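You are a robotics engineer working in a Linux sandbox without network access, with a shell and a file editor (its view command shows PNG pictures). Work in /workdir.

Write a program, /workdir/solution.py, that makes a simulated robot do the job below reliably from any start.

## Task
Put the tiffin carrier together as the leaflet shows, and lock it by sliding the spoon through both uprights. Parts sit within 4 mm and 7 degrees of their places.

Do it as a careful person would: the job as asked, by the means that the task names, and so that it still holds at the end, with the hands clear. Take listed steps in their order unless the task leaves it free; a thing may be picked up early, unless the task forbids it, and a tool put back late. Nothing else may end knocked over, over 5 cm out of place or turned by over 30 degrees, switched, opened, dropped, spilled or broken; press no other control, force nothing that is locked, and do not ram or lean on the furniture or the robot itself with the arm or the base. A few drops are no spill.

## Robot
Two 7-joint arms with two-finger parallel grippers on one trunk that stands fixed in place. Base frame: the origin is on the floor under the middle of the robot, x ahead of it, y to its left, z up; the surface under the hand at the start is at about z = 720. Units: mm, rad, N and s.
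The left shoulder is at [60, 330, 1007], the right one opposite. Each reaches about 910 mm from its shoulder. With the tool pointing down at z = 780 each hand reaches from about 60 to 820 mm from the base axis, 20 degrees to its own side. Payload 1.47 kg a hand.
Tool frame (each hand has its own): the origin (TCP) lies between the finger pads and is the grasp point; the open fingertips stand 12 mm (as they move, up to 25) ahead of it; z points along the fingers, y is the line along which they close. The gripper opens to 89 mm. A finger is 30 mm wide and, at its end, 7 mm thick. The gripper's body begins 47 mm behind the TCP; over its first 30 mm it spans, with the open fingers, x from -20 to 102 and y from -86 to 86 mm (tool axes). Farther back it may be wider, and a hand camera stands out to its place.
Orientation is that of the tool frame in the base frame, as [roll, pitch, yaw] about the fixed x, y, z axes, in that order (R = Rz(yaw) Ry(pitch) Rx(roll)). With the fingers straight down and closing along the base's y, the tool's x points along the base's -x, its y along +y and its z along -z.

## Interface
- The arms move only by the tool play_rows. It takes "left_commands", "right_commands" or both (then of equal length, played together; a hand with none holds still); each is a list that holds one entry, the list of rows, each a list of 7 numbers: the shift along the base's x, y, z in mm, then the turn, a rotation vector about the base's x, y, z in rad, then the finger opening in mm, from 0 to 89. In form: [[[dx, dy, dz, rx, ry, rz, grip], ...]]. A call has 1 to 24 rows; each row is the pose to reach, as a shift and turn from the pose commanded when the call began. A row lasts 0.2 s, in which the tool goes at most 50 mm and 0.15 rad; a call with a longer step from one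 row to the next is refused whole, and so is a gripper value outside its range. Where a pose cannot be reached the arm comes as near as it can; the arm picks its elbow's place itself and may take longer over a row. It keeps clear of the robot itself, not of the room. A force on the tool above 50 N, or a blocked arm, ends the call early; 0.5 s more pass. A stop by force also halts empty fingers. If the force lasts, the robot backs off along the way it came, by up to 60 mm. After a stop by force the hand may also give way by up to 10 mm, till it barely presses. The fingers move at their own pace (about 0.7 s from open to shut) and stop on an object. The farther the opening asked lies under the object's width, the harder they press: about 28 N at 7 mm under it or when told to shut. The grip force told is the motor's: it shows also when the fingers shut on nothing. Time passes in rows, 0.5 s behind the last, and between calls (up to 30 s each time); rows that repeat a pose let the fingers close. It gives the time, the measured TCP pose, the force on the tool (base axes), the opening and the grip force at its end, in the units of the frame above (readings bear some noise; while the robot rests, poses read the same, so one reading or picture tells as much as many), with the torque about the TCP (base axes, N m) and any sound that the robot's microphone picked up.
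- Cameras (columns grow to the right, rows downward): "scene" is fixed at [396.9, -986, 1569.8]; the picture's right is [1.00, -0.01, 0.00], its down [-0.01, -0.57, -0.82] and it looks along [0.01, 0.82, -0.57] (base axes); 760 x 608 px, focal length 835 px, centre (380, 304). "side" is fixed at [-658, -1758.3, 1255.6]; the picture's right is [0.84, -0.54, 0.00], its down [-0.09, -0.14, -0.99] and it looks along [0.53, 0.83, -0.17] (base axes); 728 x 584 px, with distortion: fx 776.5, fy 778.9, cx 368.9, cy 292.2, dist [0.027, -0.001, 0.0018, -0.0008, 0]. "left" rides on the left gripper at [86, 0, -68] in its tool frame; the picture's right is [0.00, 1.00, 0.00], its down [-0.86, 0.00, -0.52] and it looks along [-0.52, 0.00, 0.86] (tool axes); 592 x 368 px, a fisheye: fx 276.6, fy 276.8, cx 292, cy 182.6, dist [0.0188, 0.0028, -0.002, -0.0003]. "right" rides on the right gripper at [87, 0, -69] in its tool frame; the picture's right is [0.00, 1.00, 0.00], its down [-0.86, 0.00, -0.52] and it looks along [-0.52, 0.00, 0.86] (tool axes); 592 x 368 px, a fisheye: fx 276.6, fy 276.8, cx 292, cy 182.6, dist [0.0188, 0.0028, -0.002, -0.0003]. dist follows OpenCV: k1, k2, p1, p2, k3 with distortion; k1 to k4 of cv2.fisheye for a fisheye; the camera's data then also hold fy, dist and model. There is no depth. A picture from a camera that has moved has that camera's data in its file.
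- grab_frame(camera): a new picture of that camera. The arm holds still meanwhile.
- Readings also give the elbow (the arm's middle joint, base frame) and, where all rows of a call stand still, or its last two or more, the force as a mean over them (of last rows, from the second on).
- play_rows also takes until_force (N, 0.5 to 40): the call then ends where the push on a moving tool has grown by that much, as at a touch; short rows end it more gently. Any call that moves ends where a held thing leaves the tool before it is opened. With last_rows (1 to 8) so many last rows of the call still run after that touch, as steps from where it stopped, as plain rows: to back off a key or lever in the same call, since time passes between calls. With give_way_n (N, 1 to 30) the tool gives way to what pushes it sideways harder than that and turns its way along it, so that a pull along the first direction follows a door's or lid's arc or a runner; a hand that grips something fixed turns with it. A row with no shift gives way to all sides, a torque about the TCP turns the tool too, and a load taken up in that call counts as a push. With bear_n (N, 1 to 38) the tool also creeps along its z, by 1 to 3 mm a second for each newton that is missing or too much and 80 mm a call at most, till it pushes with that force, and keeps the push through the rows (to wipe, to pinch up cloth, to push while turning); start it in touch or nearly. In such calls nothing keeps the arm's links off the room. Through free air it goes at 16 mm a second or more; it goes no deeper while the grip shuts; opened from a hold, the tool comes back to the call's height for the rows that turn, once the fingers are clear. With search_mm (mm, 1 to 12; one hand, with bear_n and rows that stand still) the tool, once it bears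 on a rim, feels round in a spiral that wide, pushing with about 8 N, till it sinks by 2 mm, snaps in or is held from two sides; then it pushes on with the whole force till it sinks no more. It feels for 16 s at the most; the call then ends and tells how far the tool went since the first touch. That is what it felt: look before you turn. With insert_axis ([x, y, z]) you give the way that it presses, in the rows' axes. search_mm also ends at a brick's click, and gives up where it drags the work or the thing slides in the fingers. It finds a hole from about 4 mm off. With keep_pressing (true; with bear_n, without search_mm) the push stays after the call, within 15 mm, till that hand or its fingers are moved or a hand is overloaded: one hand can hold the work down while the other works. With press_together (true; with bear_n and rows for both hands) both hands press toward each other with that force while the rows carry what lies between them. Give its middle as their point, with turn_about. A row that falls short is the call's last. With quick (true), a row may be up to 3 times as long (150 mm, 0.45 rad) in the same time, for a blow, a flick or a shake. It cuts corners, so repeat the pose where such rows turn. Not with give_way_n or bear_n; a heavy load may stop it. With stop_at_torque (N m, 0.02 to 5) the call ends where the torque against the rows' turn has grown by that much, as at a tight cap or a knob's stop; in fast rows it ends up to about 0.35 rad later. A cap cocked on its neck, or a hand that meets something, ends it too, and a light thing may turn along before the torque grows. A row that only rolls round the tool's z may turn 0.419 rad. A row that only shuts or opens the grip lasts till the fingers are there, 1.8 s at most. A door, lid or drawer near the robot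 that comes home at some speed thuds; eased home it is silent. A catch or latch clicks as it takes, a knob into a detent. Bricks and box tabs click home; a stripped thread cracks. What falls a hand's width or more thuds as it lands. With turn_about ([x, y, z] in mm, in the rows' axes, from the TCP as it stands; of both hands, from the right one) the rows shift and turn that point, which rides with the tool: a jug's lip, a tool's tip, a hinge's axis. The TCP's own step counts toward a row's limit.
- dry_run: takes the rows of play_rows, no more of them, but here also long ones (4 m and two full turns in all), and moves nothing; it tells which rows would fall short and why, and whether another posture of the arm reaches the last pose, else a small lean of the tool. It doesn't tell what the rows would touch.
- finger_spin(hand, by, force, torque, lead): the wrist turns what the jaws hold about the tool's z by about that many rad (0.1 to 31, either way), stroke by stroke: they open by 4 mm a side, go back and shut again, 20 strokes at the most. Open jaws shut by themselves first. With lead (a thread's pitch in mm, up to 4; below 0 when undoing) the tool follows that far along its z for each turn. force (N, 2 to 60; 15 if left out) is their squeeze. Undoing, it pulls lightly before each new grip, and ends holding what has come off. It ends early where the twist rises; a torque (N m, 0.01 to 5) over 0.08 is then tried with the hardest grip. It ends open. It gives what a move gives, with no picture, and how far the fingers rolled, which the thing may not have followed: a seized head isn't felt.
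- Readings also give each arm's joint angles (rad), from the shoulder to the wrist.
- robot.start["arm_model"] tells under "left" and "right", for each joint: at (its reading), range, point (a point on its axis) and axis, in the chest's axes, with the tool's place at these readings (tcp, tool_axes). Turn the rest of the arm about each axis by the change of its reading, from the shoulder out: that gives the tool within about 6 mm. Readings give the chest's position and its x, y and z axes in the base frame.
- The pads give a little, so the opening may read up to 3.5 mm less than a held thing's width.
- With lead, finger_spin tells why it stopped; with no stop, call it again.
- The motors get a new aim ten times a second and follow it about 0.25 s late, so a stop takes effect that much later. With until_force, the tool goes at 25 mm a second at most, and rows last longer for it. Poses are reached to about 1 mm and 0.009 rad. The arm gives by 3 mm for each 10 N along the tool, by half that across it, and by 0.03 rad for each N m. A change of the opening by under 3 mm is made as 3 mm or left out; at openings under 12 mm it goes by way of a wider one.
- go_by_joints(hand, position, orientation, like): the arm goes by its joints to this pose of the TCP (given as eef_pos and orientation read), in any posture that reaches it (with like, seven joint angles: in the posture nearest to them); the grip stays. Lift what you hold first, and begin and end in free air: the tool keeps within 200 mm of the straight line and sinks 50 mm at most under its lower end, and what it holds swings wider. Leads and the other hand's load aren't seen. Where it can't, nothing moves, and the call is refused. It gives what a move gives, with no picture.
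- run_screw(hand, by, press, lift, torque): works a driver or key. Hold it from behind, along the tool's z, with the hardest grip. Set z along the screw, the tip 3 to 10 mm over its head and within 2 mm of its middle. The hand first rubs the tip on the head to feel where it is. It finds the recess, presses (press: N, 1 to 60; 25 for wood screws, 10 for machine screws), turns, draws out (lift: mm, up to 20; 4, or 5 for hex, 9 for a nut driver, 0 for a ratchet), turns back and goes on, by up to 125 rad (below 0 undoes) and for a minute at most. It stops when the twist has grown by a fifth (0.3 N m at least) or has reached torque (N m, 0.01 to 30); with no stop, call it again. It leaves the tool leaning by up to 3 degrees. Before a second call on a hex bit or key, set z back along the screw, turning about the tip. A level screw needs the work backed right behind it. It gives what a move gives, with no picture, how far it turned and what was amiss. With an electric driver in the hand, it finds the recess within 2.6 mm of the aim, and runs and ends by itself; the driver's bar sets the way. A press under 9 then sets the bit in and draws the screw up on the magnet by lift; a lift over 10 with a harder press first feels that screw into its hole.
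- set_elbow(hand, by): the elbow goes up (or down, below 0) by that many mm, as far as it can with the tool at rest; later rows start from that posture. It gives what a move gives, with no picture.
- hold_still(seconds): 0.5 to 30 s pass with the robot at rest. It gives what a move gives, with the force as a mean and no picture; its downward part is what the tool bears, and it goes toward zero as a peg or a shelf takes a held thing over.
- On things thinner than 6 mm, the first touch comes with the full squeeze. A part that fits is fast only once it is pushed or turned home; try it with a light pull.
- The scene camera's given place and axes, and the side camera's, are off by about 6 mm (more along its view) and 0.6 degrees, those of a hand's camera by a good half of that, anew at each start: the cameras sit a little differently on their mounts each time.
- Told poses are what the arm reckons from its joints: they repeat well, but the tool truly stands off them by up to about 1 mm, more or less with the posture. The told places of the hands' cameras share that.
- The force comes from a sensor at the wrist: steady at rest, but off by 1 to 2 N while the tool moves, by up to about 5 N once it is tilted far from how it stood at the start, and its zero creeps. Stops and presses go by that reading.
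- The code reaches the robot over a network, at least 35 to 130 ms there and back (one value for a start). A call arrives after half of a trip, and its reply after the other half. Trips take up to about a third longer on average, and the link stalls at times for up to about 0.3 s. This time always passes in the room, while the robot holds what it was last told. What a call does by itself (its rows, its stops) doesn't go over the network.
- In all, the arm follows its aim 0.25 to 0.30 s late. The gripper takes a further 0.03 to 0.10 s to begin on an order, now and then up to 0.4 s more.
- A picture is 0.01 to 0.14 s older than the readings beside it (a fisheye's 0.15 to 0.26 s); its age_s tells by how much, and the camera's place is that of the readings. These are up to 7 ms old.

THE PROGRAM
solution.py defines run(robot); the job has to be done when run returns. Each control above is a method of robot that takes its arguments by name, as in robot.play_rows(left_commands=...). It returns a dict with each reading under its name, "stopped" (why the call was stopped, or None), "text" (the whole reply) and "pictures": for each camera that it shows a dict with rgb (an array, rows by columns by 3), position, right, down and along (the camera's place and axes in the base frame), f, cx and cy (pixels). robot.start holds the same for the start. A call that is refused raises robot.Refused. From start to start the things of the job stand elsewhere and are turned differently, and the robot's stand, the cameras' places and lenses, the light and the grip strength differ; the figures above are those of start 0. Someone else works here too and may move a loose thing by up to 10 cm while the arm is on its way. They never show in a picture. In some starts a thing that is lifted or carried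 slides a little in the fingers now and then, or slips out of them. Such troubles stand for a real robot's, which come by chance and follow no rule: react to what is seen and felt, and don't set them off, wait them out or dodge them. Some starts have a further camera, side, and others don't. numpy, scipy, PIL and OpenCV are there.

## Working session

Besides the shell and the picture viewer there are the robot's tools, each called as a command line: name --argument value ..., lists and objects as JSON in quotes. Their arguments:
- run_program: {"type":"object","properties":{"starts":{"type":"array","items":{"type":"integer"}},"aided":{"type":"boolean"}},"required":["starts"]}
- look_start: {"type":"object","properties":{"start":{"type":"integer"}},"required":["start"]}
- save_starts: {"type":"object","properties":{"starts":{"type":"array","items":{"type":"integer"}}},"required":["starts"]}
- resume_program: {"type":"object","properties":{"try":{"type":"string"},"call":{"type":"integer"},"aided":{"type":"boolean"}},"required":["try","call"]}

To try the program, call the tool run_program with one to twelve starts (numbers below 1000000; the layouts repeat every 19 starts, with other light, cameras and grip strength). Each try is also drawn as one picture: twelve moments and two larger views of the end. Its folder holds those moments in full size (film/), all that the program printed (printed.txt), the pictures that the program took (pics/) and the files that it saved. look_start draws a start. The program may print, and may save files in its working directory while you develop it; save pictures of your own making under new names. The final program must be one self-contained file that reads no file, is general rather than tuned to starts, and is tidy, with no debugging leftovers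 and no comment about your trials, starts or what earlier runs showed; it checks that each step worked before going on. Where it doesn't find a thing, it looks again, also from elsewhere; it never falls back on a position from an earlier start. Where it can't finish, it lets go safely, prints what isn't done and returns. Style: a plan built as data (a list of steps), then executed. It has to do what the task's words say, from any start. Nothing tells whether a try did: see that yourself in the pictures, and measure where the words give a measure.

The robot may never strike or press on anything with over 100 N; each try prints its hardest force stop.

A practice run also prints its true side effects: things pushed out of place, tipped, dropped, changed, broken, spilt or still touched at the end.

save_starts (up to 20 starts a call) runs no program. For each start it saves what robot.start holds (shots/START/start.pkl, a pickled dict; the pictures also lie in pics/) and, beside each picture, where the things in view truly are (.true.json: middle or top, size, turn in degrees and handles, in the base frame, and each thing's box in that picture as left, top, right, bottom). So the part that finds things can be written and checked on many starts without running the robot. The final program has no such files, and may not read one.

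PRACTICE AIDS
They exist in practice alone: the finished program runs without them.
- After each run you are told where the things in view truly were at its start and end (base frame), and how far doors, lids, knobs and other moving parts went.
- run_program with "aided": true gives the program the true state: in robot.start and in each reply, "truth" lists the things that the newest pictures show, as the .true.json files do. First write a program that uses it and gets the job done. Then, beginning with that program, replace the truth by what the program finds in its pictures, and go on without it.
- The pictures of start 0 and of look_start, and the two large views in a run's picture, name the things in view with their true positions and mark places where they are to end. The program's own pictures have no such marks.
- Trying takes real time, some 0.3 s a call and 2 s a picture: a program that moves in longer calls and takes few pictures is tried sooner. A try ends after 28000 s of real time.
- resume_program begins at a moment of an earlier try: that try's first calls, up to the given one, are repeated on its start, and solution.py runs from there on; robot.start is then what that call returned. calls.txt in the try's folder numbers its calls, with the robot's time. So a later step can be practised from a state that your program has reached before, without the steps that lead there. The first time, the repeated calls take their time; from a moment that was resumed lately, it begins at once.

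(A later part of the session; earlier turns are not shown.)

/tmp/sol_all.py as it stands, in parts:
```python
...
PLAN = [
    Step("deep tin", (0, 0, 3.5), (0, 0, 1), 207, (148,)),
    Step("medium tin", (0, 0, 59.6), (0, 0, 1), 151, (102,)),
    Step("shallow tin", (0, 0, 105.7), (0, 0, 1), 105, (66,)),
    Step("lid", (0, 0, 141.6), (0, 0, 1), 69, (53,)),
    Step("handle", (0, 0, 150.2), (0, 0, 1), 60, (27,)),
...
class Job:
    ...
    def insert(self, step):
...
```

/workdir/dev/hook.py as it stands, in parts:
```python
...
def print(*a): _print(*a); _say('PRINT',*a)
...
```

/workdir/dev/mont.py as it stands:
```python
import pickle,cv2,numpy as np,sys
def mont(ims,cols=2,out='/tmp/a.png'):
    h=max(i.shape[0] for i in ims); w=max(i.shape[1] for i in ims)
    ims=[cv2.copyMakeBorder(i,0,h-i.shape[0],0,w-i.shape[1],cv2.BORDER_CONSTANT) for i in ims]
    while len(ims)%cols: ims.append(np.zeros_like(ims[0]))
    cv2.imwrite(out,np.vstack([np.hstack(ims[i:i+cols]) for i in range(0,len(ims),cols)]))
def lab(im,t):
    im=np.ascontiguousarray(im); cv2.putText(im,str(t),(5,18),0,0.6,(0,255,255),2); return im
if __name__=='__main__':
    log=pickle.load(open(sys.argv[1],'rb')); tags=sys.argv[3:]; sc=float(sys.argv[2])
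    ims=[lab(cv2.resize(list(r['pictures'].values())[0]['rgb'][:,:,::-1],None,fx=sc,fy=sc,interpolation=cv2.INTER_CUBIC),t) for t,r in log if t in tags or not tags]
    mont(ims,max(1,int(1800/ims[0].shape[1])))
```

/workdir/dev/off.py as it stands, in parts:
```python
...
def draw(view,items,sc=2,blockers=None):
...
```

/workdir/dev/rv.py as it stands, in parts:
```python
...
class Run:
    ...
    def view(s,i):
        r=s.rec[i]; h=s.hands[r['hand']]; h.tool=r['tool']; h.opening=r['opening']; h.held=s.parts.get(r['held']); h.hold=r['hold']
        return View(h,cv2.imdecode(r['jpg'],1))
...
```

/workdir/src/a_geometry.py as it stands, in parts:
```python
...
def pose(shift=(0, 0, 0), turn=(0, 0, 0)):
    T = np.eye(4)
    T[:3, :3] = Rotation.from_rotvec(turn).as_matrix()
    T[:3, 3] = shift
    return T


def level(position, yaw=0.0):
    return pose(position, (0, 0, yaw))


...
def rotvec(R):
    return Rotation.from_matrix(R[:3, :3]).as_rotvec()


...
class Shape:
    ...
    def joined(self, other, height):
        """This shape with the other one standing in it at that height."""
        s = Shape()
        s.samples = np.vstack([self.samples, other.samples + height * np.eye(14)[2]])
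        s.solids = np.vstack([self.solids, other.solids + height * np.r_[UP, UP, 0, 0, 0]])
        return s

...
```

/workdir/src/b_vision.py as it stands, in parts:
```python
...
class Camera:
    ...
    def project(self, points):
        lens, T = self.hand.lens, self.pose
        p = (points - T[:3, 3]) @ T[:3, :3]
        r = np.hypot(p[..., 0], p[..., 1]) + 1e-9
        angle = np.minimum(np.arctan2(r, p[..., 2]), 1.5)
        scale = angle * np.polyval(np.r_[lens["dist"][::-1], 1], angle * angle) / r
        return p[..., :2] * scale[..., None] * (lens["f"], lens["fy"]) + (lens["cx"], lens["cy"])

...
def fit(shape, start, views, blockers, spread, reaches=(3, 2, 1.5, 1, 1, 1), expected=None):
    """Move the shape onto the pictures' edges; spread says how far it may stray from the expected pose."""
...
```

```bash
cd /workdir && cat dev/off.py dev/rv.py dev/t_search.py dev/t_plan.py; ls runs runs/010_start0 runs/010_start0/film; cat runs/010_start0/log.txt | cut -c1-220 | head -230
```

```text
import sys,pickle,glob,time
sys.path.insert(0,'/workdir/dev')
src=''.join(open(f).read() for f in sorted(glob.glob('/workdir/src/*.py')))
open('/tmp/sol_all.py','w').write(src)
sys.path.insert(0,'/tmp')
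from sol_all import *
from mont import mont,lab
np.set_printoptions(precision=2,suppress=True,linewidth=160)
class Fake:
    class Refused(Exception): pass
    def __init__(s,start): s.start=start
def truth_of(tr):
    out={}
    for t in tr:
        n=t['name'].replace('tiffin','').strip(); out[n]=t
    return out
def load_survey(n):
    start,log=pickle.load(open(f'/workdir/runs/008_start{n}/survey.pkl','rb'))
    rb=Fake(start); hands={k:Hand(rb,k) for k in ('left','right')}; views={'left':[],'right':[]}
    for k,tool,rgb,op in log:
        h=hands[k]; h.tool=tool; h.opening=op; views[k].append(View(h,rgb))
    return start,hands,views
def draw(view,items,sc=2,blockers=None):
    im=cv2.resize(view.rgb[:,:,::-1],None,fx=sc,fy=sc,interpolation=cv2.INTER_CUBIC).copy()
    for shape,T in items:
        p,_,w,key=shape.outline(apply(inv(T),view.pose[:3,3])); p=apply(T,p)
        if not len(p): continue
        s=view.sees(p,blockers(view) if blockers else ())
        for (u,v),k in zip(view.project(p[s]),key[s]):
            x,y=int(round((u+.5)*sc-.5)),int(round((v+.5)*sc-.5))
            im[y:y+1+(sc>2),x:x+1+(sc>2)]=(255,0,255) if k else (255,255,0)
    return im
import sys; sys.path.insert(0,'/workdir/dev')
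from off import *
class Run:
    def __init__(s,name):
        d=glob.glob(f'/workdir/runs/{name}*')[0] if not name.startswith('/') else name
        if glob.glob(f'/workdir/runs/{name}'): d=f'/workdir/runs/{name}'
        s.start,s.rec=pickle.load(open(d+'/views.pkl','rb')); s.hands={k:Hand(Fake(s.start),k) for k in ('left','right')}; s.parts=make_parts()
        for r in s.rec: s.hands[r['hand']].mount=r['mount']
    def view(s,i):
        r=s.rec[i]; h=s.hands[r['hand']]; h.tool=r['tool']; h.opening=r['opening']; h.held=s.parts.get(r['held']); h.hold=r['hold']
        return View(h,cv2.imdecode(r['jpg'],1))
    def true(s,i,name):
        key=name.split()[0]; t=[t for t in s.rec[i]['truth'] if key in t['name']][0]
        dz={'spoon':-1.6,'lid':13,'handle':36.3,'frame':99,'deep tin':31,'medium tin':26,'shallow tin':21}[name]
        return level(np.array(t['centre'])-dz*UP,np.radians(t['yaw']))
    def items(s,i):
        r=s.rec[i]; it=[(s.parts[k].shape,T) for k,T in r['loose'].items() if T is not None and k!=r['held']]
        if r['carrier'] is not None: it.append((s.parts['frame'].shape,r['carrier']))
        if r['held']: it.append((s.parts[r['held']].shape,r['tool']@s.rec[min(i+1,len(s.rec)-1)]['hold']))
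        return it
if __name__=='__main__':
    R=Run(sys.argv[1]); sc=int(sys.argv[2]); ids=list(map(int,sys.argv[3:]))
    mont([lab(draw(R.view(i),R.items(i) if sc>0 else [],abs(sc),lambda v:v.own),i) for i in ids],max(1,3//abs(sc)+(abs(sc)==2)))
import sys; sys.path.insert(0,'/workdir/dev')
from off import *
NAMES={'frame':'frame','deep tin':'deep  tin','medium tin':'medium  tin','shallow tin':'shallow  tin','lid':'lid','handle':'handle','spoon':'spoon'}
REGION=(200,950,-450,700)
for n in map(int,sys.argv[1:]):
    start,hands,views=load_survey(n); tr=truth_of(start['truth']); t0=time.process_time()
    for k,h in hands.items():
        calibrate(h,views[k],[],(10,7,5,3,2,1.5,1,1))
        if 0:print(n,k,'fingers',difference(inv(h.told_mount)@h.mount,np.eye(4))*[1,1,1,1e3,1e3,1e3])
    allv=views['left']+views['right']; parts=make_parts(); bl=lambda v:v.own
    for p in parts.values():
        t1=time.process_time()
        fs=sorted(search(p,TABLE+p.lies_at[0],allv,bl,REGION),key=lambda f:-f.merit); f=fs[0] if fs else None; t=tr[NAMES[p.name]]
        if f is None: print('  ',p.name,'NONE'); continue
        p.pose=f.pose
        print('   %-12s'%p.name,f.pose[:2,3]-t['centre'][:2],'%.1f'%(np.degrees(wrap(yaw_of(f.pose)-np.radians(t['yaw']),p.period or 1e-9))),'merit %.2f %s seen %.0f  t %.1f'%(f.merit,f.scores,f.seen,time.process_time()-t1),np.array([g.merit for g in fs[1:] if gap(g.pose,f.pose)>5]))
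    for k,h in hands.items():
        calibrate(h,views[k],[(p.shape,p.pose,bl) for p in parts.values() if p.pose is not None],(2,1.5,1,1,1))
        print(n,k,'joint',difference(inv(h.told_mount)@h.mount,np.eye(4))*[1,1,1,1e3,1e3,1e3])
    print('time',time.process_time()-t0)
    mont([lab(draw(v,[(p.shape,p.pose) for p in parts.values() if p.pose is not None]+[(open_fingers_shape(),v.tool)],1),k) for k in views for v in views[k]],3,f'/tmp/s{n}.png')
import sys,json; sys.path.insert(0,'/workdir/dev')
from off import *
NAMES={'carrier':'frame','deep tin':'deep  tin','medium tin':'medium  tin','shallow tin':'shallow  tin','lid':'lid','handle':'handle','spoon':'spoon'}
Hand.can_follow=lambda s,w:True; Hand.park=lambda s:None
for n in range(19):
    start=pickle.load(open(f'shots/{n}/start.pkl','rb')); tr={}
    for f in glob.glob(f'shots/{n}/pics/*.true.json'):
        j=json.load(open(f)); tr.update(truth_of(j if isinstance(j,list) else j['things']))
    job=Job(Fake(start)); t0=time.process_time()
    try:
        for p in [job.carrier,*job.loose.values()]:
            t=tr[NAMES[p.name]]; p.pose=level((*t['centre'][:2],TABLE+p.lies_at[0]),np.radians(t['yaw']))
    except KeyError as e: print(n,'missing',e); continue
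    out=[]
    for st in PLAN:
        try:
            g,tw=job.choose_grasp(st); h=job.hand; c=job.best_way_in(st,h,inv(g.carrying))[0]; p=job.loose[st.part]; T=p.pose@tw@g.closing
            out.append('%s g%.0f p%.0f+%.0f in%.0f'%(h.name[0],g.cost,h.strain(T),job.crowding(p,[T]),c))
        except Stuck as e: out.append('STUCK')
        job.add_to_carrier(st)
    print(n,' | '.join(out),'%.0fs'%(time.process_time()-t0),flush=True)
runs:
002_start0
003_start0
004_start0
005_start0
005_start12
007_start0
008_start1
008_start10
008_start13
008_start14
008_start16
008_start2
008_start25
008_start3
008_start4
008_start6
008_start8
008_start9
009_start1
010_start0

runs/010_start0:
calls.txt
film
film.png
log.txt
pics
printed.txt
solution.py
views.pkl

runs/010_start0/film:
00_0s.png
01_27s.png
02_82s.png
03_120s.png
04_149s.png
05_187s.png
06_242s.png
07_309s.png
08_387s.png
09_528s.png
10_656s.png
11_803s.png
18 42s spot carrier [0, 1, 2, 3, 4, 5] True 0.65/0.65/562 0.18/0.11/234 [447.5 163.7 720.0] 70.7 err [-0.5 -0.3 -0.0] yaw -0.3 tilt 0.0/0
18 42s spot deep tin [0, 1, 2, 3, 4, 5] True 0.54/0.49/311 [357.9 400.9 720.0] 11.4 err [-0.1 -0.1 -0.0] yaw 0.4 tilt 0.0/0
18 42s spot medium tin [0, 1, 2, 3, 4, 5] True 0.62/0.56/363 0.17/0.10/445 [347.2 -194.1 720.0] 7.7 err [-0.8 -0.1 0.0] yaw -0.3 tilt 0.0/0
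18 42s spot shallow tin [0, 1, 2, 3, 4, 5] True 0.57/0.47/173 [450.5 562.0 720.0] 66.8 err [0.5 -1.0 -0.0] yaw -0.2 tilt 0.0/0
18 42s spot lid [0, 1, 2, 3, 4, 5] True 0.69/0.71/194 0.19/0.32/199 [404.2 -9.5 720.0] 0.1 err [-0.8 -0.5 0.0] yaw 0.0 tilt 0.0/0
18 42s spot handle [0, 1, 2, 3, 4, 5] True 0.58/0.51/707 0.27/0.29/477 [605.3 -4.3 720.0] 140.4 err [-1.7 -0.3 0.3] yaw -0.6 tilt 0.0/0
18 42s spot spoon [0, 1, 2, 3, 4, 5] True 0.65/0.63/271 0.45/0.35/105 [579.3 351.0 745.6] -89.8 err [-0.7 -0.0 0.0] yaw 0.2 tilt 0.0/0
18 42s spot carrier [0, 1, 2, 3, 4, 5] True 0.70/0.71/561 [448.3 164.0 720.0] 70.8 err [0.3 -0.0 -0.0] yaw -0.2 tilt 0.0/0
18 42s spot deep tin [0, 1, 2, 3, 4, 5] True 0.60/0.53/309 [358.0 401.4 720.0] 11.2 err [0.0 0.4 -0.0] yaw 0.2 tilt 0.0/0
18 42s spot medium tin [0, 1, 2, 3, 4, 5] True 0.64/0.58/366 [346.8 -194.5 720.0] 7.6 err [-1.2 -0.5 -0.0] yaw -0.4 tilt 0.0/0
18 42s spot shallow tin [0, 1, 2, 3, 4, 5] True 0.58/0.47/171 [450.4 563.6 720.0] 67.2 err [0.4 0.6 -0.0] yaw 0.2 tilt 0.0/0
18 42s spot lid [0, 1, 2, 3, 4, 5] True 0.76/0.75/196 [404.1 -9.4 720.0] 0.2 err [-0.9 -0.4 -0.0] yaw -0.0 tilt 0.0/0
18 42s spot handle [0, 1, 2, 3, 4, 5] True 0.60/0.53/704 [605.2 -4.0 720.0] 140.4 err [-1.8 0.0 0.3] yaw -0.6 tilt 0.0/0
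18 42s spot spoon [0, 1, 2, 3, 4, 5] True 0.73/0.66/271 [579.8 351.8 745.6] -90.0 err [-0.2 0.8 0.0] yaw -0.0 tilt 0.0/0
20 73s === grasp deep tin left [0.0 51.0 61.0] [0.00 -0.00 -1.00] twin 0
24 84s spot deep tin [6] True 0.60/0.62/212 0.59/0.61/213 [358.3 401.2 720.0] 11.3 err [0.3 0.2 0.0] yaw 0.3 tilt 0.0/0
27 89s spot deep tin [7] True 0.68/0.67/196 [358.6 401.6 720.0] 11.1 err [0.6 0.6 0.0] yaw 0.1 tilt 0.0/0
31 93s hold 8 deep tin n 26 0.64/0.71/189 0.63/0.71/190 [0.3 49.9 61.0] [-0.1 -0.3 0.7] w 4.7 err [-0.1 -0.0 0.4] yaw 0.7 tilt 0.2/0
33 98s hold 9 deep tin n 2 0.70/0.66/191 0.69/0.66/192 [0.2 49.8 61.3] [0.1 -0.3 0.5] w 4.7 err [0.3 0.4 0.4] yaw 0.6 tilt 0.3/1
35 102s hold 10 deep tin n 2 0.66/0.59/191 0.65/0.60/192 [0.2 49.6 61.4] [0.3 -0.4 0.4] w 4.7 err [1.0 0.3 -0.4] yaw 0.6 tilt 0.4/0
35 102s spot carrier [10] True 0.72/0.76/242 0.72/0.75/243 [449.1 164.5 720.0] 70.2 err [1.1 0.5 -0.0] yaw -0.8 tilt 0.0/0
35 102s spot carrier [9, 10] True 0.71/0.77/421 [448.7 164.6 720.0] 70.8 err [0.7 0.6 0.0] yaw -0.2 tilt 0.0/0
35 102s align 0.71/0.77/414 [448.5 164.7] 71.0 err [0.5 0.7 0.0] yaw -0.0 tilt 0.0/0
38 108s hold 11 deep tin n 2 0.68/0.66/192 0.68/0.66/193 [0.2 49.6 61.4] [0.3 -0.3 0.4] w 4.7 err [0.6 0.1 0.5] yaw -0.2 tilt 0.2/0
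38 108s check 11 0.66/0.69/95 [0.3 -0.4]
38 108s align 0.70/0.75/516 [448.4 164.7] 71.1 err [0.4 0.7 0.0] yaw 0.1 tilt 0.0/0
41 112s hold 12 deep tin n 2 0.65/0.64/191 0.65/0.63/191 [0.2 49.6 61.4] [0.3 -0.3 0.4] w 4.7 err [0.9 0.7 0.1] yaw -0.2 tilt 0.2/0
41 112s check 12 0.67/0.70/118 [0.7 -0.9]
41 112s align 0.69/0.73/635 [448.3 164.7] 71.1 err [0.3 0.7 0.0] yaw 0.1 tilt 0.0/0
43 114s hold_still None [] [401.1 181.7 937.4] F [-0.30 0.50 -1.00] w 4.7
45 118s hold_still None [] [401.1 181.7 919.5] F [-0.40 0.30 -1.20] w 4.7
46 118s hold 13 deep tin n 2 0.64/0.62/183 0.64/0.61/183 [0.1 49.6 61.4] [0.3 -0.3 0.3] w 4.7 err [-0.1 0.8 0.2] yaw -0.3 tilt 0.3/0
46 118s check 13 0.70/0.72/115 [0.6 -0.7]
50 126s hold 14 deep tin n 2 0.61/0.51/144 0.62/0.50/143 [0.1 49.4 61.4] [0.4 -0.3 0.3] w 4.7 err [-0.1 1.2 -0.4] yaw 0.3 tilt 0.1/0
50 126s check 14 0.63/0.63/125 [0.5 -0.7]
52 130s play_rows stopped in row 10 (left hand): the force on the tool changed by as much as was asked; the commanded pose now lies on the row's line, as far along as the tool got ["stopped in row 10 (left hand): the for
52 130s let go [0.5 -0.0 4.1]
59 140s spot carrier [15, 16] True 0.72/0.73/362 [448.1 164.4 720.0] 71.4 err [0.0 0.4 0.0] yaw 0.4 tilt 0.0/0
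59 140s align 0.72/0.73/362 [448.0 164.4] 71.4 err [0.0 0.4 0.0] yaw 0.4 tilt 0.0/0
59 140s home deep tin True 0.61/0.53 [0.9 0.3 4.4] tilt 0.3 err [0.0 0.3 0.4] yaw -0.2 tilt 0.3/0
59 140s PRINT The deep tin is in place.
60 140s === grasp medium tin left [0.0 -51.0 51.0] [0.00 -0.00 -1.00] twin 0
64 152s spot medium tin [17] True 0.60/0.59/215 0.59/0.59/215 [348.5 -194.1 720.0] 7.7 err [0.5 -0.1 -0.0] yaw -0.3 tilt 0.0/0
67 157s spot medium tin [18] False 0.05/0.04/200 [348.5 -194.1 720.0] 7.7 err [-8.5 -67.1 -0.0] yaw 0.7 tilt 0.0/0
67 157s PRINT Setback: the medium tin is not between the fingers.
69 160s === grasp medium tin left [0.0 -51.0 51.0] [0.00 -0.00 -1.00] twin 0
73 170s spot medium tin [19] True 0.65/0.62/232 0.15/0.27/200 [357.7 -126.5 720.0] 6.6 err [0.7 0.5 -0.0] yaw -0.4 tilt 0.0/0
73 170s PRINT Setback: the medium tin has been moved.
75 174s === grasp medium tin left [0.0 -51.0 51.0] [0.00 -0.00 -1.00] twin 0
79 184s spot medium tin [20] True 0.61/0.56/216 0.60/0.53/216 [357.9 -126.8 720.0] 6.8 err [0.9 0.2 -0.0] yaw -0.2 tilt 0.0/0
82 190s spot medium tin [21] True 0.71/0.60/199 [357.7 -126.6 720.0] 6.8 err [0.7 0.4 -0.0] yaw -0.2 tilt 0.0/0
86 194s hold 22 medium tin n 26 0.72/0.62/198 0.70/0.61/196 [-0.0 -49.5 51.0] [-0.4 0.1 -0.0] w 4.7 err [0.6 0.8 -0.0] yaw -0.1 tilt 0.3/0
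89 202s hold 23 medium tin n 2 0.71/0.73/197 0.71/0.74/198 [0.0 -49.5 51.5] [-0.5 -0.2 -0.0] w 4.7 err [0.6 0.5 -0.6] yaw 0.5 tilt 0.3/0
91 205s hold 24 medium tin n 2 0.69/0.65/197 0.69/0.65/197 [0.1 -49.5 51.6] [-0.5 -0.3 -0.0] w 4.7 err [-0.4 0.2 -0.9] yaw 0.4 tilt 0.3/0
91 205s spot carrier [24] True 0.56/0.61/248 0.55/0.61/248 [448.0 164.8 720.0] 70.4 err [-0.0 0.8 0.0] yaw -0.6 tilt 0.0/0
91 205s spot carrier [23, 24] True 0.63/0.67/576 [447.9 164.6 720.0] 71.0 err [-0.1 0.6 0.0] yaw 0.0 tilt 0.0/0
91 205s align 0.68/0.69/266 [448.3 164.3] 71.2 err [0.3 0.3 0.0] yaw 0.2 tilt 0.0/0
95 218s hold 25 medium tin n 2 0.74/0.74/197 0.73/0.74/198 [0.1 -49.6 51.1] [-0.3 -0.1 -0.2] w 4.7 err [0.2 1.1 0.1] yaw 0.0 tilt 0.5/1
95 218s check 25 0.60/0.64/150 [-0.1 0.3]
95 218s align 0.68/0.69/363 [448.5 164.3] 71.5 err [0.5 0.3 0.0] yaw 0.5 tilt 0.0/0
98 222s hold 26 medium tin n 2 0.70/0.59/196 0.70/0.59/196 [-0.1 -49.6 51.0] [-0.3 0.1 -0.2] w 4.7 err [-0.2 0.3 0.5] yaw -0.4 tilt 0.3/0
98 222s check 26 0.62/0.68/174 [0.4 0.4]
98 222s align 0.68/0.69/445 [448.5 164.4] 71.5 err [0.5 0.4 0.0] yaw 0.5 tilt 0.0/0
100 225s hold_still None [] [496.3 148.7 937.2] F [-0.30 0.40 -1.20] w 4.7
102 229s hold_still None [] [496.0 148.5 919.2] F [-0.10 0.10 -0.90] w 4.7
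103 229s hold 27 medium tin n 2 0.71/0.59/185 0.70/0.59/185 [-0.2 -49.6 50.9] [-0.3 0.2 -0.2] w 4.7 err [-0.5 -0.1 0.7] yaw -0.4 tilt 0.4/0
103 229s check 27 0.60/0.64/176 [0.0 0.0]
106 234s hold 28 medium tin n 2 0.66/0.54/141 0.66/0.54/141 [0.2 -49.6 50.8] [-0.3 -0.0 -0.1] w 4.7 err [0.4 1.1 0.4] yaw -0.3 tilt 0.3/0
106 234s check 28 0.58/0.59/245 [-0.2 -0.0]
108 238s play_rows stopped in row 8 (left hand): the force on the tool changed by as much as was asked; the commanded pose now lies on the row's line, as far along as the tool got ["stopped in row 8 (left hand): the forc
108 238s let go [-0.7 -0.3 60.5]
115 248s spot carrier [29, 30] True 0.62/0.63/487 [448.5 164.5 720.0] 71.2 err [0.5 0.5 0.0] yaw 0.2 tilt 0.0/0
115 248s align 0.65/0.67/329 [448.8 164.4] 70.9 err [0.8 0.4 0.0] yaw -0.1 tilt 0.0/0
115 248s home medium tin True 0.61/0.53 [-0.5 -1.4 59.6] tilt 1.0 err [0.5 0.6 -0.4] yaw -0.4 tilt 1.0/0
115 248s PRINT The medium tin is in place.
116 248s === grasp shallow tin left [0.0 51.0 41.0] [0.00 -0.00 -1.00] twin 0
120 261s spot shallow tin [31] True 0.64/0.59/210 0.60/0.46/212 [450.4 563.9 720.0] 66.7 err [0.4 0.9 -0.0] yaw -0.3 tilt 0.0/0
123 266s spot shallow tin [32] True 0.67/0.64/198 [450.2 563.6 720.0] 66.6 err [0.2 0.6 -0.0] yaw -0.4 tilt 0.0/0
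127 270s hold 33 shallow tin n 26 0.62/0.51/190 0.53/0.48/196 [0.4 49.5 41.4] [0.3 -0.3 0.1] w 4.7 err [-0.6 0.5 0.5] yaw -0.3 tilt 0.6/0
129 276s hold 34 shallow tin n 2 0.69/0.70/191 0.69/0.69/191 [0.2 49.7 41.5] [0.3 -0.2 0.1] w 4.7 err [0.4 -0.2 0.0] yaw -0.3 tilt 0.4/1
131 279s hold 35 shallow tin n 2 0.69/0.64/190 0.68/0.65/191 [0.2 49.7 41.4] [0.2 -0.2 0.2] w 4.7 err [0.5 1.0 -0.5] yaw -0.2 tilt 0.4/1
131 279s spot carrier [35] True 0.63/0.60/414 0.63/0.60/414 [448.4 163.9 720.0] 70.3 err [0.4 -0.1 -0.0] yaw -0.7 tilt 0.0/0
131 279s spot carrier [34, 35] True 0.58/0.58/750 [448.8 164.1 720.0] 71.0 err [0.8 0.1 0.0] yaw -0.0 tilt 0.0/0
131 279s align 0.62/0.64/283 [447.9 164.5] 71.8 err [-0.1 0.5 0.0] yaw 0.8 tilt 0.0/0
134 289s hold 36 shallow tin n 2 0.73/0.75/191 0.73/0.75/191 [0.2 49.6 41.5] [0.3 -0.2 0.2] w 4.7 err [-0.1 0.7 -0.2] yaw 0.4 tilt 0.2/0
134 289s check 36 0.50/0.42/233 [1.7 -0.7]
134 289s align 0.61/0.62/326 [448.6 164.3] 71.2 err [0.6 0.3 0.0] yaw 0.2 tilt 0.0/0
137 293s hold 37 shallow tin n 2 0.68/0.62/190 0.68/0.62/190 [0.3 49.6 41.4] [0.3 -0.2 0.2] w 4.7 err [0.4 0.4 -0.1] yaw -0.0 tilt 0.1/0
137 293s check 37 0.55/0.53/263 [0.9 -0.6]
137 293s align 0.62/0.64/426 [448.5 164.3] 71.3 err [0.5 0.3 0.0] yaw 0.3 tilt 0.0/0
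139 295s hold_still None [] [401.3 180.6 938.1] F [-0.30 0.50 -0.80] w 4.7
141 300s hold_still None [] [401.4 180.4 919.7] F [-0.30 0.70 -0.90] w 4.7
142 300s hold 38 shallow tin n 2 0.67/0.62/178 0.67/0.62/178 [0.4 49.6 41.4] [0.2 -0.3 0.2] w 4.7 err [0.4 0.2 -0.7] yaw -0.0 tilt 0.1/0
142 300s check 38 0.53/0.51/269 [1.1 -0.5]
145 304s hold 39 shallow tin n 2 0.68/0.62/150 0.67/0.63/150 [0.4 49.6 41.4] [0.2 -0.3 0.2] w 4.7 err [0.6 0.4 0.1] yaw -0.0 tilt 0.0/0
145 304s check 39 0.49/0.54/338 [0.3 -0.2]
147 308s play_rows stopped in row 11 (left hand): the force on the tool changed by as much as was asked; the commanded pose now lies on the row's line, as far along as the tool got ["stopped in row 11 (left hand): the fo
147 308s let go [0.3 -0.0 106.1]
154 318s spot carrier [40, 41] True 0.58/0.56/642 [448.8 164.2 720.0] 71.2 err [0.8 0.2 0.0] yaw 0.2 tilt 0.0/0
154 318s align 0.60/0.61/302 [447.9 164.6] 71.9 err [-0.1 0.6 0.0] yaw 0.9 tilt 0.0/0
154 318s home shallow tin True 0.61/0.59 [-0.1 -0.6 105.7] tilt 0.2 err [0.3 0.3 -0.3] yaw -0.2 tilt 0.2/0
154 318s PRINT The shallow tin is in place.
155 318s === grasp lid left [0.0 0.0 35.5] [0.00 -0.00 -1.00] twin 0
159 332s spot lid [42] True 0.71/0.75/123 0.71/0.74/123 [405.2 -8.7 720.0] 0.4 err [0.2 0.3 0.0] yaw 0.0 tilt 0.0/0
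162 337s spot lid [43] True 0.67/0.64/111 [405.6 -8.6 720.0] 1.0 err [0.6 0.4 0.0] yaw -0.0 tilt 0.0/0
166 341s hold 44 lid n 26 0.61/0.45/112 0.61/0.45/112 [-0.6 -0.1 35.2] [-0.1 0.4 0.1] w 21.6 err [0.9 0.2 0.1] yaw 0.0 tilt 0.3/0
168 347s hold 45 lid n 2 0.64/0.42/114 0.57/0.32/112 [0.0 -0.3 34.7] [0.1 0.5 0.1] w 21.6 err [0.4 1.8 1.5] yaw -0.0 tilt 0.3/0
170 351s hold 46 lid n 2 0.64/0.38/114 0.64/0.33/113 [-0.4 0.1 35.1] [0.3 0.7 0.1] w 21.6 err [0.2 0.3 0.5] yaw -0.0 tilt 0.7/0
170 351s spot carrier [46] True 0.57/0.54/503 0.57/0.54/503 [448.9 164.3 720.0] 71.3 err [0.9 0.3 0.0] yaw 0.3 tilt 0.0/0
170 351s spot carrier [45, 46] True 0.58/0.56/1003 [448.8 164.4 720.0] 71.0 err [0.8 0.4 0.0] yaw -0.0 tilt 0.0/0
170 351s align 0.59/0.60/301 [448.6 164.5] 71.2 err [0.6 0.5 0.0] yaw 0.2 tilt 0.0/0
174 369s hold 47 lid n 2 0.70/0.52/111 0.69/0.53/114 [-0.1 -0.0 34.9] [0.1 0.7 0.1] w 21.6 err [-0.2 -0.5 0.8] yaw -0.0 tilt 0.2/1
174 369s check 47 0.56/0.47/286 [-0.4 -0.4]
174 369s align 0.57/0.59/345 [448.5 164.5] 71.4 err [0.5 0.5 0.0] yaw 0.4 tilt 0.0/0
177 372s hold 48 lid n 2 0.69/0.53/111 0.68/0.52/112 [-0.1 -0.0 34.9] [0.1 0.6 0.1] w 21.6 err [-0.2 -0.7 1.0] yaw 0.0 tilt 0.2/1
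177 372s check 48 0.57/0.48/304 [0.2 -0.1]
177 372s align 0.57/0.58/397 [448.4 164.5] 71.5 err [0.4 0.5 0.0] yaw 0.5 tilt 0.0/0
179 375s hold_still None [] [449.1 164.4 955.0] F [-0.30 0.70 -0.70] w 21.6
181 380s hold_still None [] [448.9 164.8 936.5] F [-0.40 1.00 -0.60] w 21.6
182 380s hold 49 lid n 2 0.68/0.51/114 0.68/0.50/114 [-0.0 -0.1 34.9] [0.1 0.7 0.1] w 21.6 err [-0.5 -0.4 0.8] yaw 0.0 tilt 0.3/1
182 380s check 49 0.56/0.46/328 [0.2 -0.2]
185 383s hold 50 lid n 2 0.68/0.53/103 0.67/0.51/103 [-0.1 -0.0 34.9] [0.1 0.5 0.1] w 21.6 err [-0.8 -0.3 0.8] yaw 0.0 tilt 0.3/1
185 383s check 50 0.52/0.46/356 [0.1 -0.2]
187 387s play_rows stopped in row 10 (left hand): the force on the tool changed by as much as was asked; the commanded pose now lies on the row's line, as far along as the tool got ["stopped in row 10 (left hand): the fo
187 387s let go [0.3 -0.3 142.5]
194 397s spot carrier [51, 52] True 0.57/0.54/758 [448.2 164.2 720.0] 71.2 err [0.2 0.2 0.0] yaw 0.2 tilt 0.0/0
194 397s align 0.57/0.59/277 [448.2 164.0] 71.4 err [0.2 0.0 0.0] yaw 0.4 tilt 0.0/0
194 397s home lid True 0.78/0.86 [1.5 -0.3 141.6] tilt 0.5 err [0.1 0.2 -0.4] yaw -0.0 tilt 0.5/0
194 397s PRINT The lid is in place.
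195 397s === grasp handle left [0.0 0.0 76.0] [0.00 -0.00 -1.00] twin 180
199 409s spot handle [53] True 0.70/0.64/306 0.47/0.32/301 [607.1 -3.5 720.0] 140.8 err [0.1 0.5 0.3] yaw -0.2 tilt 0.0/0
202 414s spot handle [54] True 0.68/0.69/365 [606.7 -3.5 720.0] 140.8 err [-0.3 0.5 0.3] yaw -0.2 tilt 0.0/0
206 418s hold 55 handle n 26 0.56/0.53/240 0.56/0.51/260 [-0.2 -0.4 76.3] [0.3 -0.1 0.0] w 15.6 err [0.5 -0.3 -0.2] yaw -0.1 tilt 0.3/0
209 427s hold 56 handle n 2 0.69/0.81/243 0.69/0.81/243 [-0.2 -0.5 76.2] [0.3 0.0 -0.0] w 15.6 err [0.5 0.6 -0.3] yaw -0.0 tilt 0.3/0
211 430s hold 57 handle n 2 0.66/0.76/242 0.65/0.77/244 [-0.2 -0.4 76.4] [0.2 -0.1 0.1] w 15.6 err [-0.1 0.4 0.1] yaw 0.6 tilt 0.3/0
211 430s spot carrier [57] True 0.57/0.55/472 0.57/0.54/474 [449.5 164.4 720.0] 70.8 err [1.5 0.4 0.0] yaw -0.2 tilt 0.0/0
211 430s spot carrier [56, 57] True 0.58/0.55/940 [449.0 164.5 720.0] 71.0 err [1.0 0.5 0.0] yaw 0.0 tilt 0.0/0
211 430s align 0.59/0.60/265 [448.7 164.4] 71.3 err [0.7 0.4 0.0] yaw 0.3 tilt 0.0/0
214 443s hold 58 handle n 26 0.54/0.50/242 0.54/0.50/242 [-0.1 -0.5 76.1] [0.2 -0.1 -0.2] w 15.6 err [0.2 0.5 -0.4] yaw 0.4 tilt 0.3/0
214 443s check 58 0.49/0.37/224 [0.7 -0.2]
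214 443s align 0.57/0.58/285 [448.4 164.6] 71.6 err [0.4 0.5 0.0] yaw 0.6 tilt 0.0/0
217 448s hold 59 handle n 2 0.56/0.62/240 0.55/0.58/241 [-0.7 -0.6 76.3] [0.3 0.2 -0.3] w 15.6 err [0.3 0.5 -0.8] yaw 0.3 tilt 0.1/0
217 448s check 59 0.51/0.39/240 [1.2 -0.1]
217 448s align 0.56/0.57/304 [448.4 164.5] 71.6 err [0.4 0.5 0.0] yaw 0.6 tilt 0.0/0
219 451s hold_still None [] [448.7 164.9 978.3] F [-0.20 1.20 -0.80] w 15.6
221 455s hold_still None [] [449.0 165.1 960.7] F [-0.30 1.00 -0.80] w 15.6
222 455s hold 60 handle n 2 0.57/0.66/235 0.57/0.65/234 [-1.1 -0.7 76.4] [0.4 0.3 -0.2] w 15.6 err [-0.4 0.4 -0.5] yaw -0.2 tilt 0.2/0
222 455s check 60 0.50/0.38/266 [1.1 -0.2]
224 461s play_rows stopped in row 18 (left hand): the force on the tool changed by as much as was asked; the commanded pose now lies on the row's line, as far along as the tool got ["stopped in row 18 (left hand): the fo
224 461s let go [-0.4 0.3 150.9]
231 471s spot carrier [61, 62] True 0.54/0.49/930 [449.0 164.0 720.0] 71.1 err [1.0 0.0 0.0] yaw 0.1 tilt 0.0/0
231 471s align 0.50/0.51/274 [449.1 163.9] 71.1 err [1.1 -0.1 0.0] yaw 0.1 tilt 0.0/0
231 471s home handle True 0.66/0.58 [0.4 0.1 151.0] tilt 0.3 err [0.1 0.4 0.3] yaw -0.3 tilt 0.3/0
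231 471s PRINT The handle is in place.
232 471s === grasp spoon left [79.4 0.0 14.9] [-0.24 -0.00 -0.97] twin 0
237 486s spot spoon [63] True 0.79/0.74/103 0.79/0.74/103 [580.0 350.7 745.6] -89.9 err [-0.0 -0.3 0.0] yaw 0.1 tilt 0.0/0
240 492s spot spoon [64] True 0.77/0.76/89 [580.5 351.4 745.6] -90.0 err [0.5 0.4 0.0] yaw -0.0 tilt 0.0/0
244 496s hold 65 spoon n 26 0.74/0.74/75 0.74/0.74/75 [-73.3 1.0 33.2] [0.3 -13.5 0.9] w 26.8 err [0.1 -0.8 0.2] yaw -0.5 tilt 0.1/0
247 506s hold 66 spoon n 2 0.80/0.79/74 0.74/0.68/75 [-80.8 1.4 38.6] [-2.1 -13.0 0.5] w 26.8 err [-1.9 -7.8 -3.4] yaw -0.1 tilt 2.5/0
249 509s hold 67 spoon n 2 0.74/0.69/74 0.70/0.61/74 [-78.5 1.3 36.6] [0.7 -13.2 1.0] w 26.8 err [-1.5 -5.0 -2.3] yaw 0.1 tilt 0.4/0
249 509s spot carrier [67] True 0.58/0.50/729 0.58/0.51/729 [450.0 163.7 720.0] 71.6 err [2.0 -0.3 0.0] yaw 0.6 tilt 0.0/0
249 509s spot carrier [66, 67] True 0.51/0.48/1478 [449.2 164.3 720.0] 71.4 err [1.2 0.3 0.0] yaw 0.4 tilt 0.0/0
249 509s align 0.50/0.51/239 [448.9 164.3] 71.2 err [0.9 0.3 0.0] yaw 0.2 tilt 0.0/0
252 532s hold 68 spoon n 2 0.88/0.84/73 0.88/0.84/74 [-78.4 1.3 36.8] [0.7 -13.6 1.0] w 26.8 err [-2.2 -4.8 -1.8] yaw 0.1 tilt 0.6/1
252 532s check 68 0.49/0.39/169 [-1.3 -1.3]
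252 532s align 0.46/0.48/302 [448.8 164.3] 71.2 err [0.8 0.3 0.0] yaw 0.2 tilt 0.0/0
255 536s hold 69 spoon n 2 0.84/0.78/71 0.80/0.71/73 [-75.7 1.2 36.5] [1.1 -15.0 1.1] w 26.8 err [-0.8 -2.4 -1.9] yaw 0.1 tilt 1.5/1
255 536s check 69 0.48/0.43/195 [-0.5 -0.2]
255 536s align 0.47/0.49/371 [448.7 164.4] 71.3 err [0.7 0.4 0.0] yaw 0.3 tilt 0.0/0
257 540s hold_still None [] [526.8 394.3 912.5] F [-0.40 0.70 -0.50] w 26.8
259 544s hold_still None [] [520.5 377.2 912.6] F [-0.60 0.60 -0.60] w 26.8
260 544s hold 70 spoon n 2 0.82/0.76/72 0.81/0.74/72 [-75.9 1.2 36.4] [1.1 -14.9 1.0] w 26.8 err [-1.2 -3.1 -1.5] yaw 0.0 tilt 0.2/1
260 544s check 70 0.47/0.50/234 [-0.2 -0.2]
263 550s hold 71 spoon n 2 0.63/0.81/64 0.57/0.70/60 [-80.4 1.2 37.3] [0.9 -12.6 1.0] w 26.8 err [-2.2 -7.1 -1.6] yaw 0.4 tilt 2.3/1
263 550s check 71 0.51/0.54/439 [-0.4 0.4]
265 554s hold_still None [] [489.1 284.8 916.0] F [-0.30 0.60 -0.30] w 26.8
267 558s hold_still None [] [483.4 267.8 915.4] F [-0.40 0.70 -0.70] w 26.8
268 558s hold 72 spoon n 2 0.61/0.76/55 0.61/0.76/58 [-80.6 1.5 37.0] [0.9 -12.2 1.2] w 26.8 err [-1.8 -7.4 -0.9] yaw 0.6 tilt 0.2/2
268 558s check 72 0.52/0.53/459 [0.0 0.2]
270 562s let go [18.7 -0.6 177.1]
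277 572s spot carrier [73, 74] True 0.55/0.45/1094 [449.0 165.0 720.1] 71.8 err [1.0 1.0 0.1] yaw 0.8 tilt 0.0/0
277 572s align 0.62/0.63/85 [447.3 164.7] 72.7 err [-0.7 0.7 0.1] yaw 1.7 tilt 0.0/0
277 572s home spoon False 0.45/0.06 [19.9 -1.6 176.2] tilt 1.0 err [-4.2 -10.8 0.7] yaw 0.2 tilt 1.0/0
277 572s PRINT The spoon is not at its place.
278 572s === grasp spoon left [83.5 0.0 16.0] [-0.41 -0.00 -0.91] twin 0
281 576s spot spoon [75] False 0.60/0.56/17 0.34/0.39/11 [455.2 181.9 897.1] 71.6 err [-3.9 -12.1 1.5] yaw -0.4 tilt 0.3/0
285 582s spot spoon [76, 77] True 0.50/0.33/152 0.33/0.10/284 [703.3 22.7 723.0] 93.9 err [244.3 -171.3 -172.6] yaw 21.9 tilt 0.0/0
285 582s PRINT Setback: the spoon was not where it had been.
287 585s === grasp spoon left [79.4 0.0 14.9] [-0.24 -0.00 -0.97] twin 0
291 597s spot spoon [78] False 0.32/0.21/180 0.28/0.23/130 [703.3 22.7 723.0] 93.9 err [244.3 -171.3 -172.6] yaw 21.9 tilt 0.0/0
295 602s spot spoon [79, 80] True 0.47/0.27/199 0.31/0.36/137 [706.4 24.3 723.0] 92.6 err [247.4 -169.7 -172.6] yaw 20.6 tilt 0.0/0
295 602s PRINT Setback: the spoon was not where it had been.
297 605s === grasp spoon left [79.4 0.0 14.9] [-0.24 -0.00 -0.97] twin 0
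301 616s spot spoon [81] False 0.29/0.19/179 0.27/0.15/102 [706.4 24.3 723.0] 92.6 err [247.4 -169.7 -172.6] yaw 20.6 tilt 0.0/0
305 621s spot spoon [82, 83] False 0.36/0.30/137 0.31/0.34/74 [706.4 24.3 723.0] 92.6 err [247.4 -169.7 -172.6] yaw 20.6 tilt 0.0/0
323 666s spot spoon [84, 85, 86, 87, 88, 89] True 0.57/0.39/273 0.43/0.39/146 [710.9 23.4 723.0] 92.2 err [251.9 -170.6 -172.6] yaw 20.2 tilt 0.0/0
323 666s PRINT Setback: the spoon was not where it had been.
326 680s === grasp spoon left [79.4 0.0 14.9] [-0.24 -0.00 -0.97] twin 0
331 696s spot spoon [90] False 0.41/0.13/172 0.32/0.21/180 [710.9 23.4 723.0] 92.2 err [251.9 -170.6 -172.6] yaw 20.2 tilt 0.0/0
335 700s spot spoon [91, 92] False 0.47/0.24/204 0.30/0.36/129 [710.9 23.4 723.0] 92.2 err [251.9 -170.6 -172.6] yaw 20.2 tilt 0.0/0
353 746s spot spoon [93, 94, 95, 96, 97, 98] True 0.52/0.38/272 0.43/0.39/145 [714.4 23.9 723.0] 91.4 err [255.4 -170.1 -172.6] yaw 19.4 tilt 0.0/0
353 746s PRINT Setback: the spoon was not where it had been.
356 759s === grasp spoon left [79.4 0.0 14.9] [-0.24 -0.00 -0.97] twin 0
361 775s spot spoon [99] False 0.34/0.27/129 0.33/0.22/180 [714.4 23.9 723.0] 91.4 err [255.4 -170.1 -172.6] yaw 19.4 tilt 0.0/0
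365 780s spot spoon [100, 101] True 0.48/0.27/203 0.41/0.24/99 [718.2 26.4 723.0] 90.6 err [259.2 -167.6 -172.6] yaw 18.6 tilt 0.0/0
365 780s PRINT Setback: the spoon was not where it had been.
367 783s === grasp spoon left [79.4 0.0 14.9] [-0.24 -0.00 -0.97] twin 0
370 794s play_rows stopped in row 19 (left hand): the force on the tool changed by as much as was asked; the commanded pose now lies on the row's line, as far along as the tool got ["stopped in row 19 (left hand): the fo
370 794s PRINT Setback: something is in the left hand's way.
371 797s PRINT Stopping: the spoon would not go home. Not done: spoon.
```

View /workdir/start0/pics/000_scene.png

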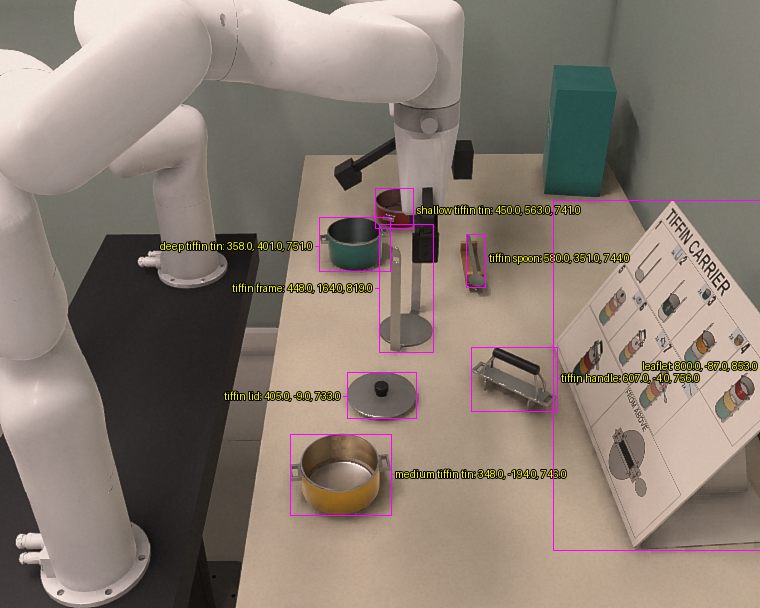

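```bash
cd /workdir && python dev/rv.py 010_start0 -1 64 65 68 69 70 71 72 73 75 && cp /tmp/a.png /tmp/b.png
```

```text
(no output)
```

View /tmp/b.png

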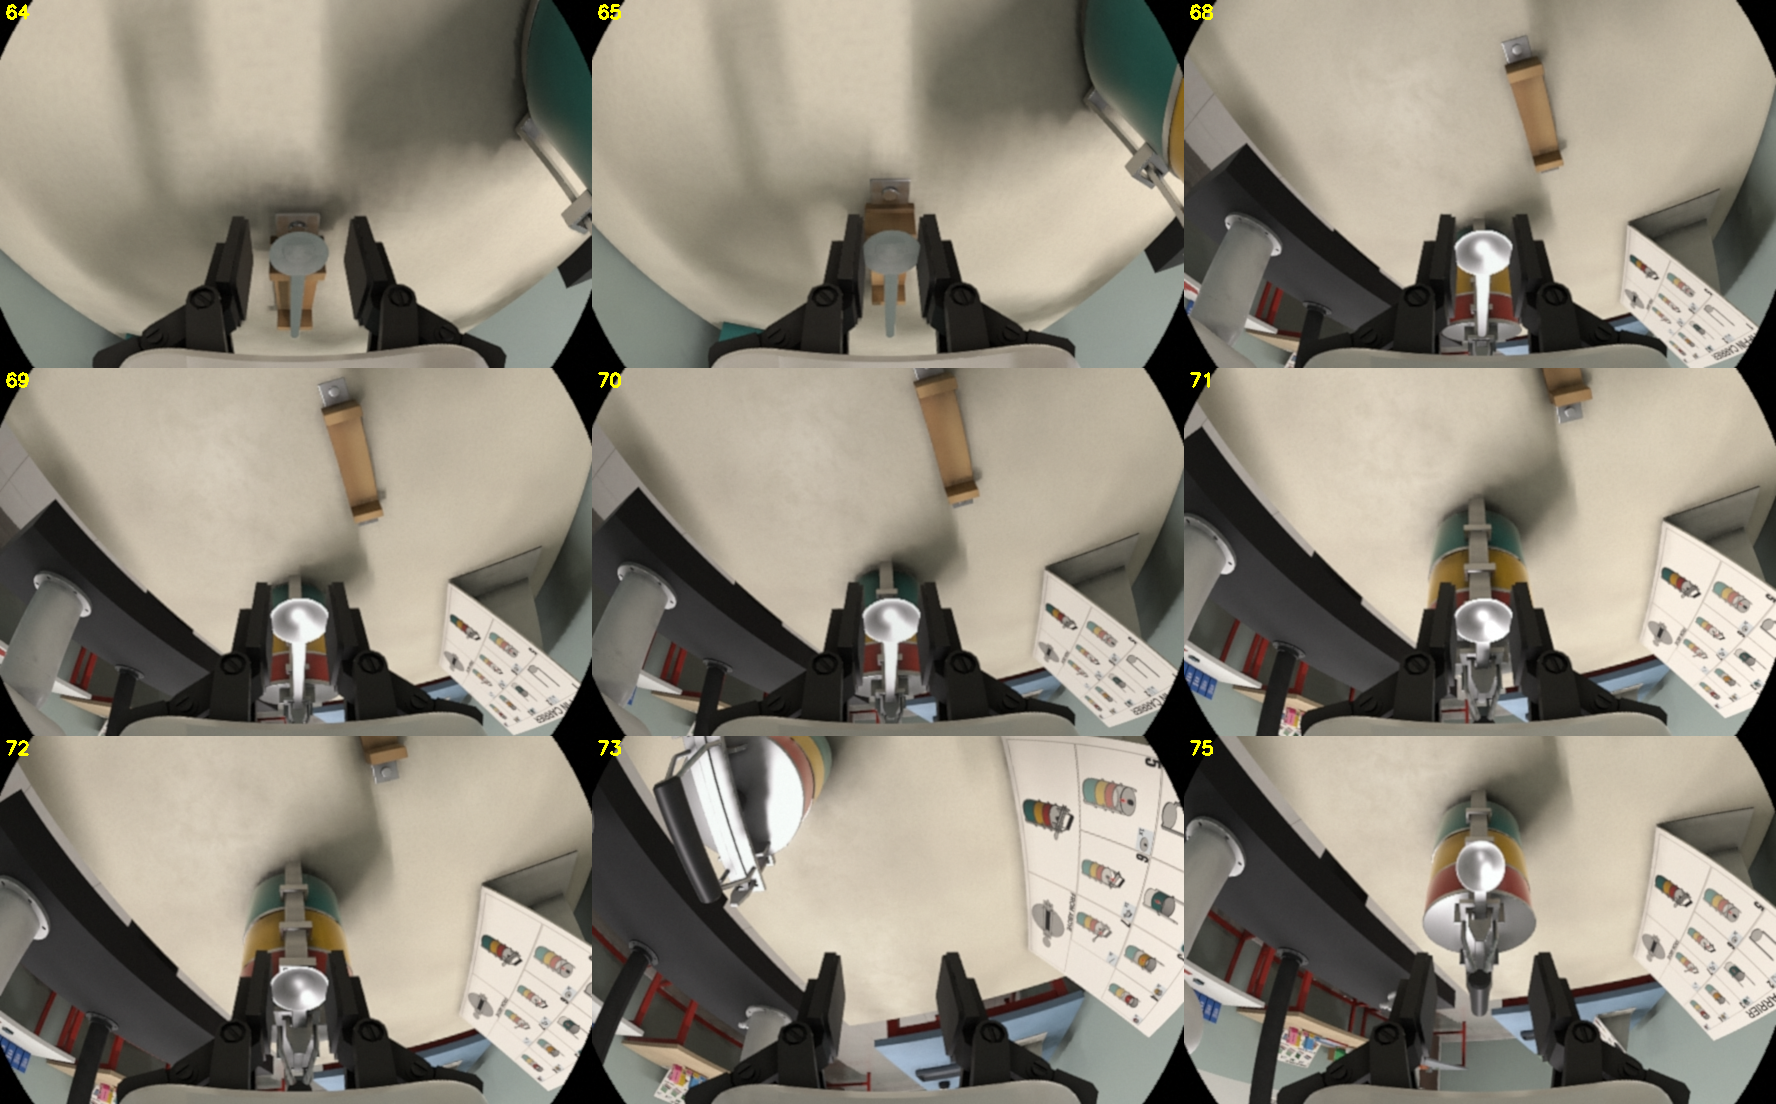

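```bash
cd /workdir && cat > /tmp/t1.py <<'EOF'
import sys; sys.path.insert(0,'/workdir/dev')
from rv import *
R=Run('010_start0'); P=R.parts; sp=P['spoon']
car=P['frame'].shape
for st in PLAN[:5]: car=car.joined(P[st.part].shape,st.home[2])
C=R.rec[73]['carrier']
bl=lambda v:v.own+[(car,C)]
ims=[]
for ids in ([75],[76],[77],[74],[75,76,77]):
    vs=[R.view(i) for i in ids]
    best=None
    for out in range(0,30,4):
        T=C@level((17.9+out,0,175.6))
        f=fit(sp.shape,T,vs,bl,(6,2,.5,.03,.01,.02),(3,2,1.5,1,1))
        if best is None or f.scores.mean()>best.scores.mean(): best=f
    print(ids,best.scores,'%.2f'%best.merit,best.seen,(inv(C)@best.pose)[:3,3],np.degrees(rotvec(inv(C)@best.pose)))
print([t for t in R.rec[75]['truth'] if 'spoon' in t['name'] or 'frame' in t['name']])
for i in (75,76,77):
    v=R.view(i); im=draw(v,[(sp.shape,best.pose)],4,bl); u,w=(v.project(best.pose[:3,3])*4).astype(int)
    raw=draw(v,[],4)
    for x in (raw,im):
        x=cv2.copyMakeBorder(x,300,300,300,300,0); ims.append(x[w:w+600,u:u+600])
mont(ims[0::2]+ims[1::2],3)
EOF
python /tmp/t1.py
```

```text
[75] [0.37 0.92] 0.54 86.29019702777228 [ 33.52   0.29 175.96] [ 0.23 -0.89  0.29]
[76] [0.44 0.86 0.37] 0.50 156.55579652796513 [ 33.05   0.6  175.27] [-0.65  0.73  0.81]
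[77] [0.54 0.9  0.29] 0.47 159.4414282638594 [ 32.7   -0.67 175.5 ] [0.2  0.32 0.5 ]
[74] [0.6  0.49] 0.55 119.22587223134292 [ 41.46  -0.13 175.59] [-0.2   0.73  0.5 ]
[75, 76, 77] [0.46 0.81 0.29] 0.45 398.47330824511715 [ 32.54  -0.04 176.05] [-0.28  0.17  0.48]
[{'name': 'tiffin frame', 'centre': [448.0, 164.0, 819.0], 'size': [122.0, 92.0, 198.0], 'yaw': 71.0, 'tilt': 0, 'foot_top_z': [720.0, 918.0]}, {'name': 'tiffin spoon', 'centre': [459.0, 194.0, 894.0], 'size': [187.0, 28.0, 6.0], 'yaw': 72.0, 'tilt': 0, 'foot_top_z': [891.0, 897.0]}]
```

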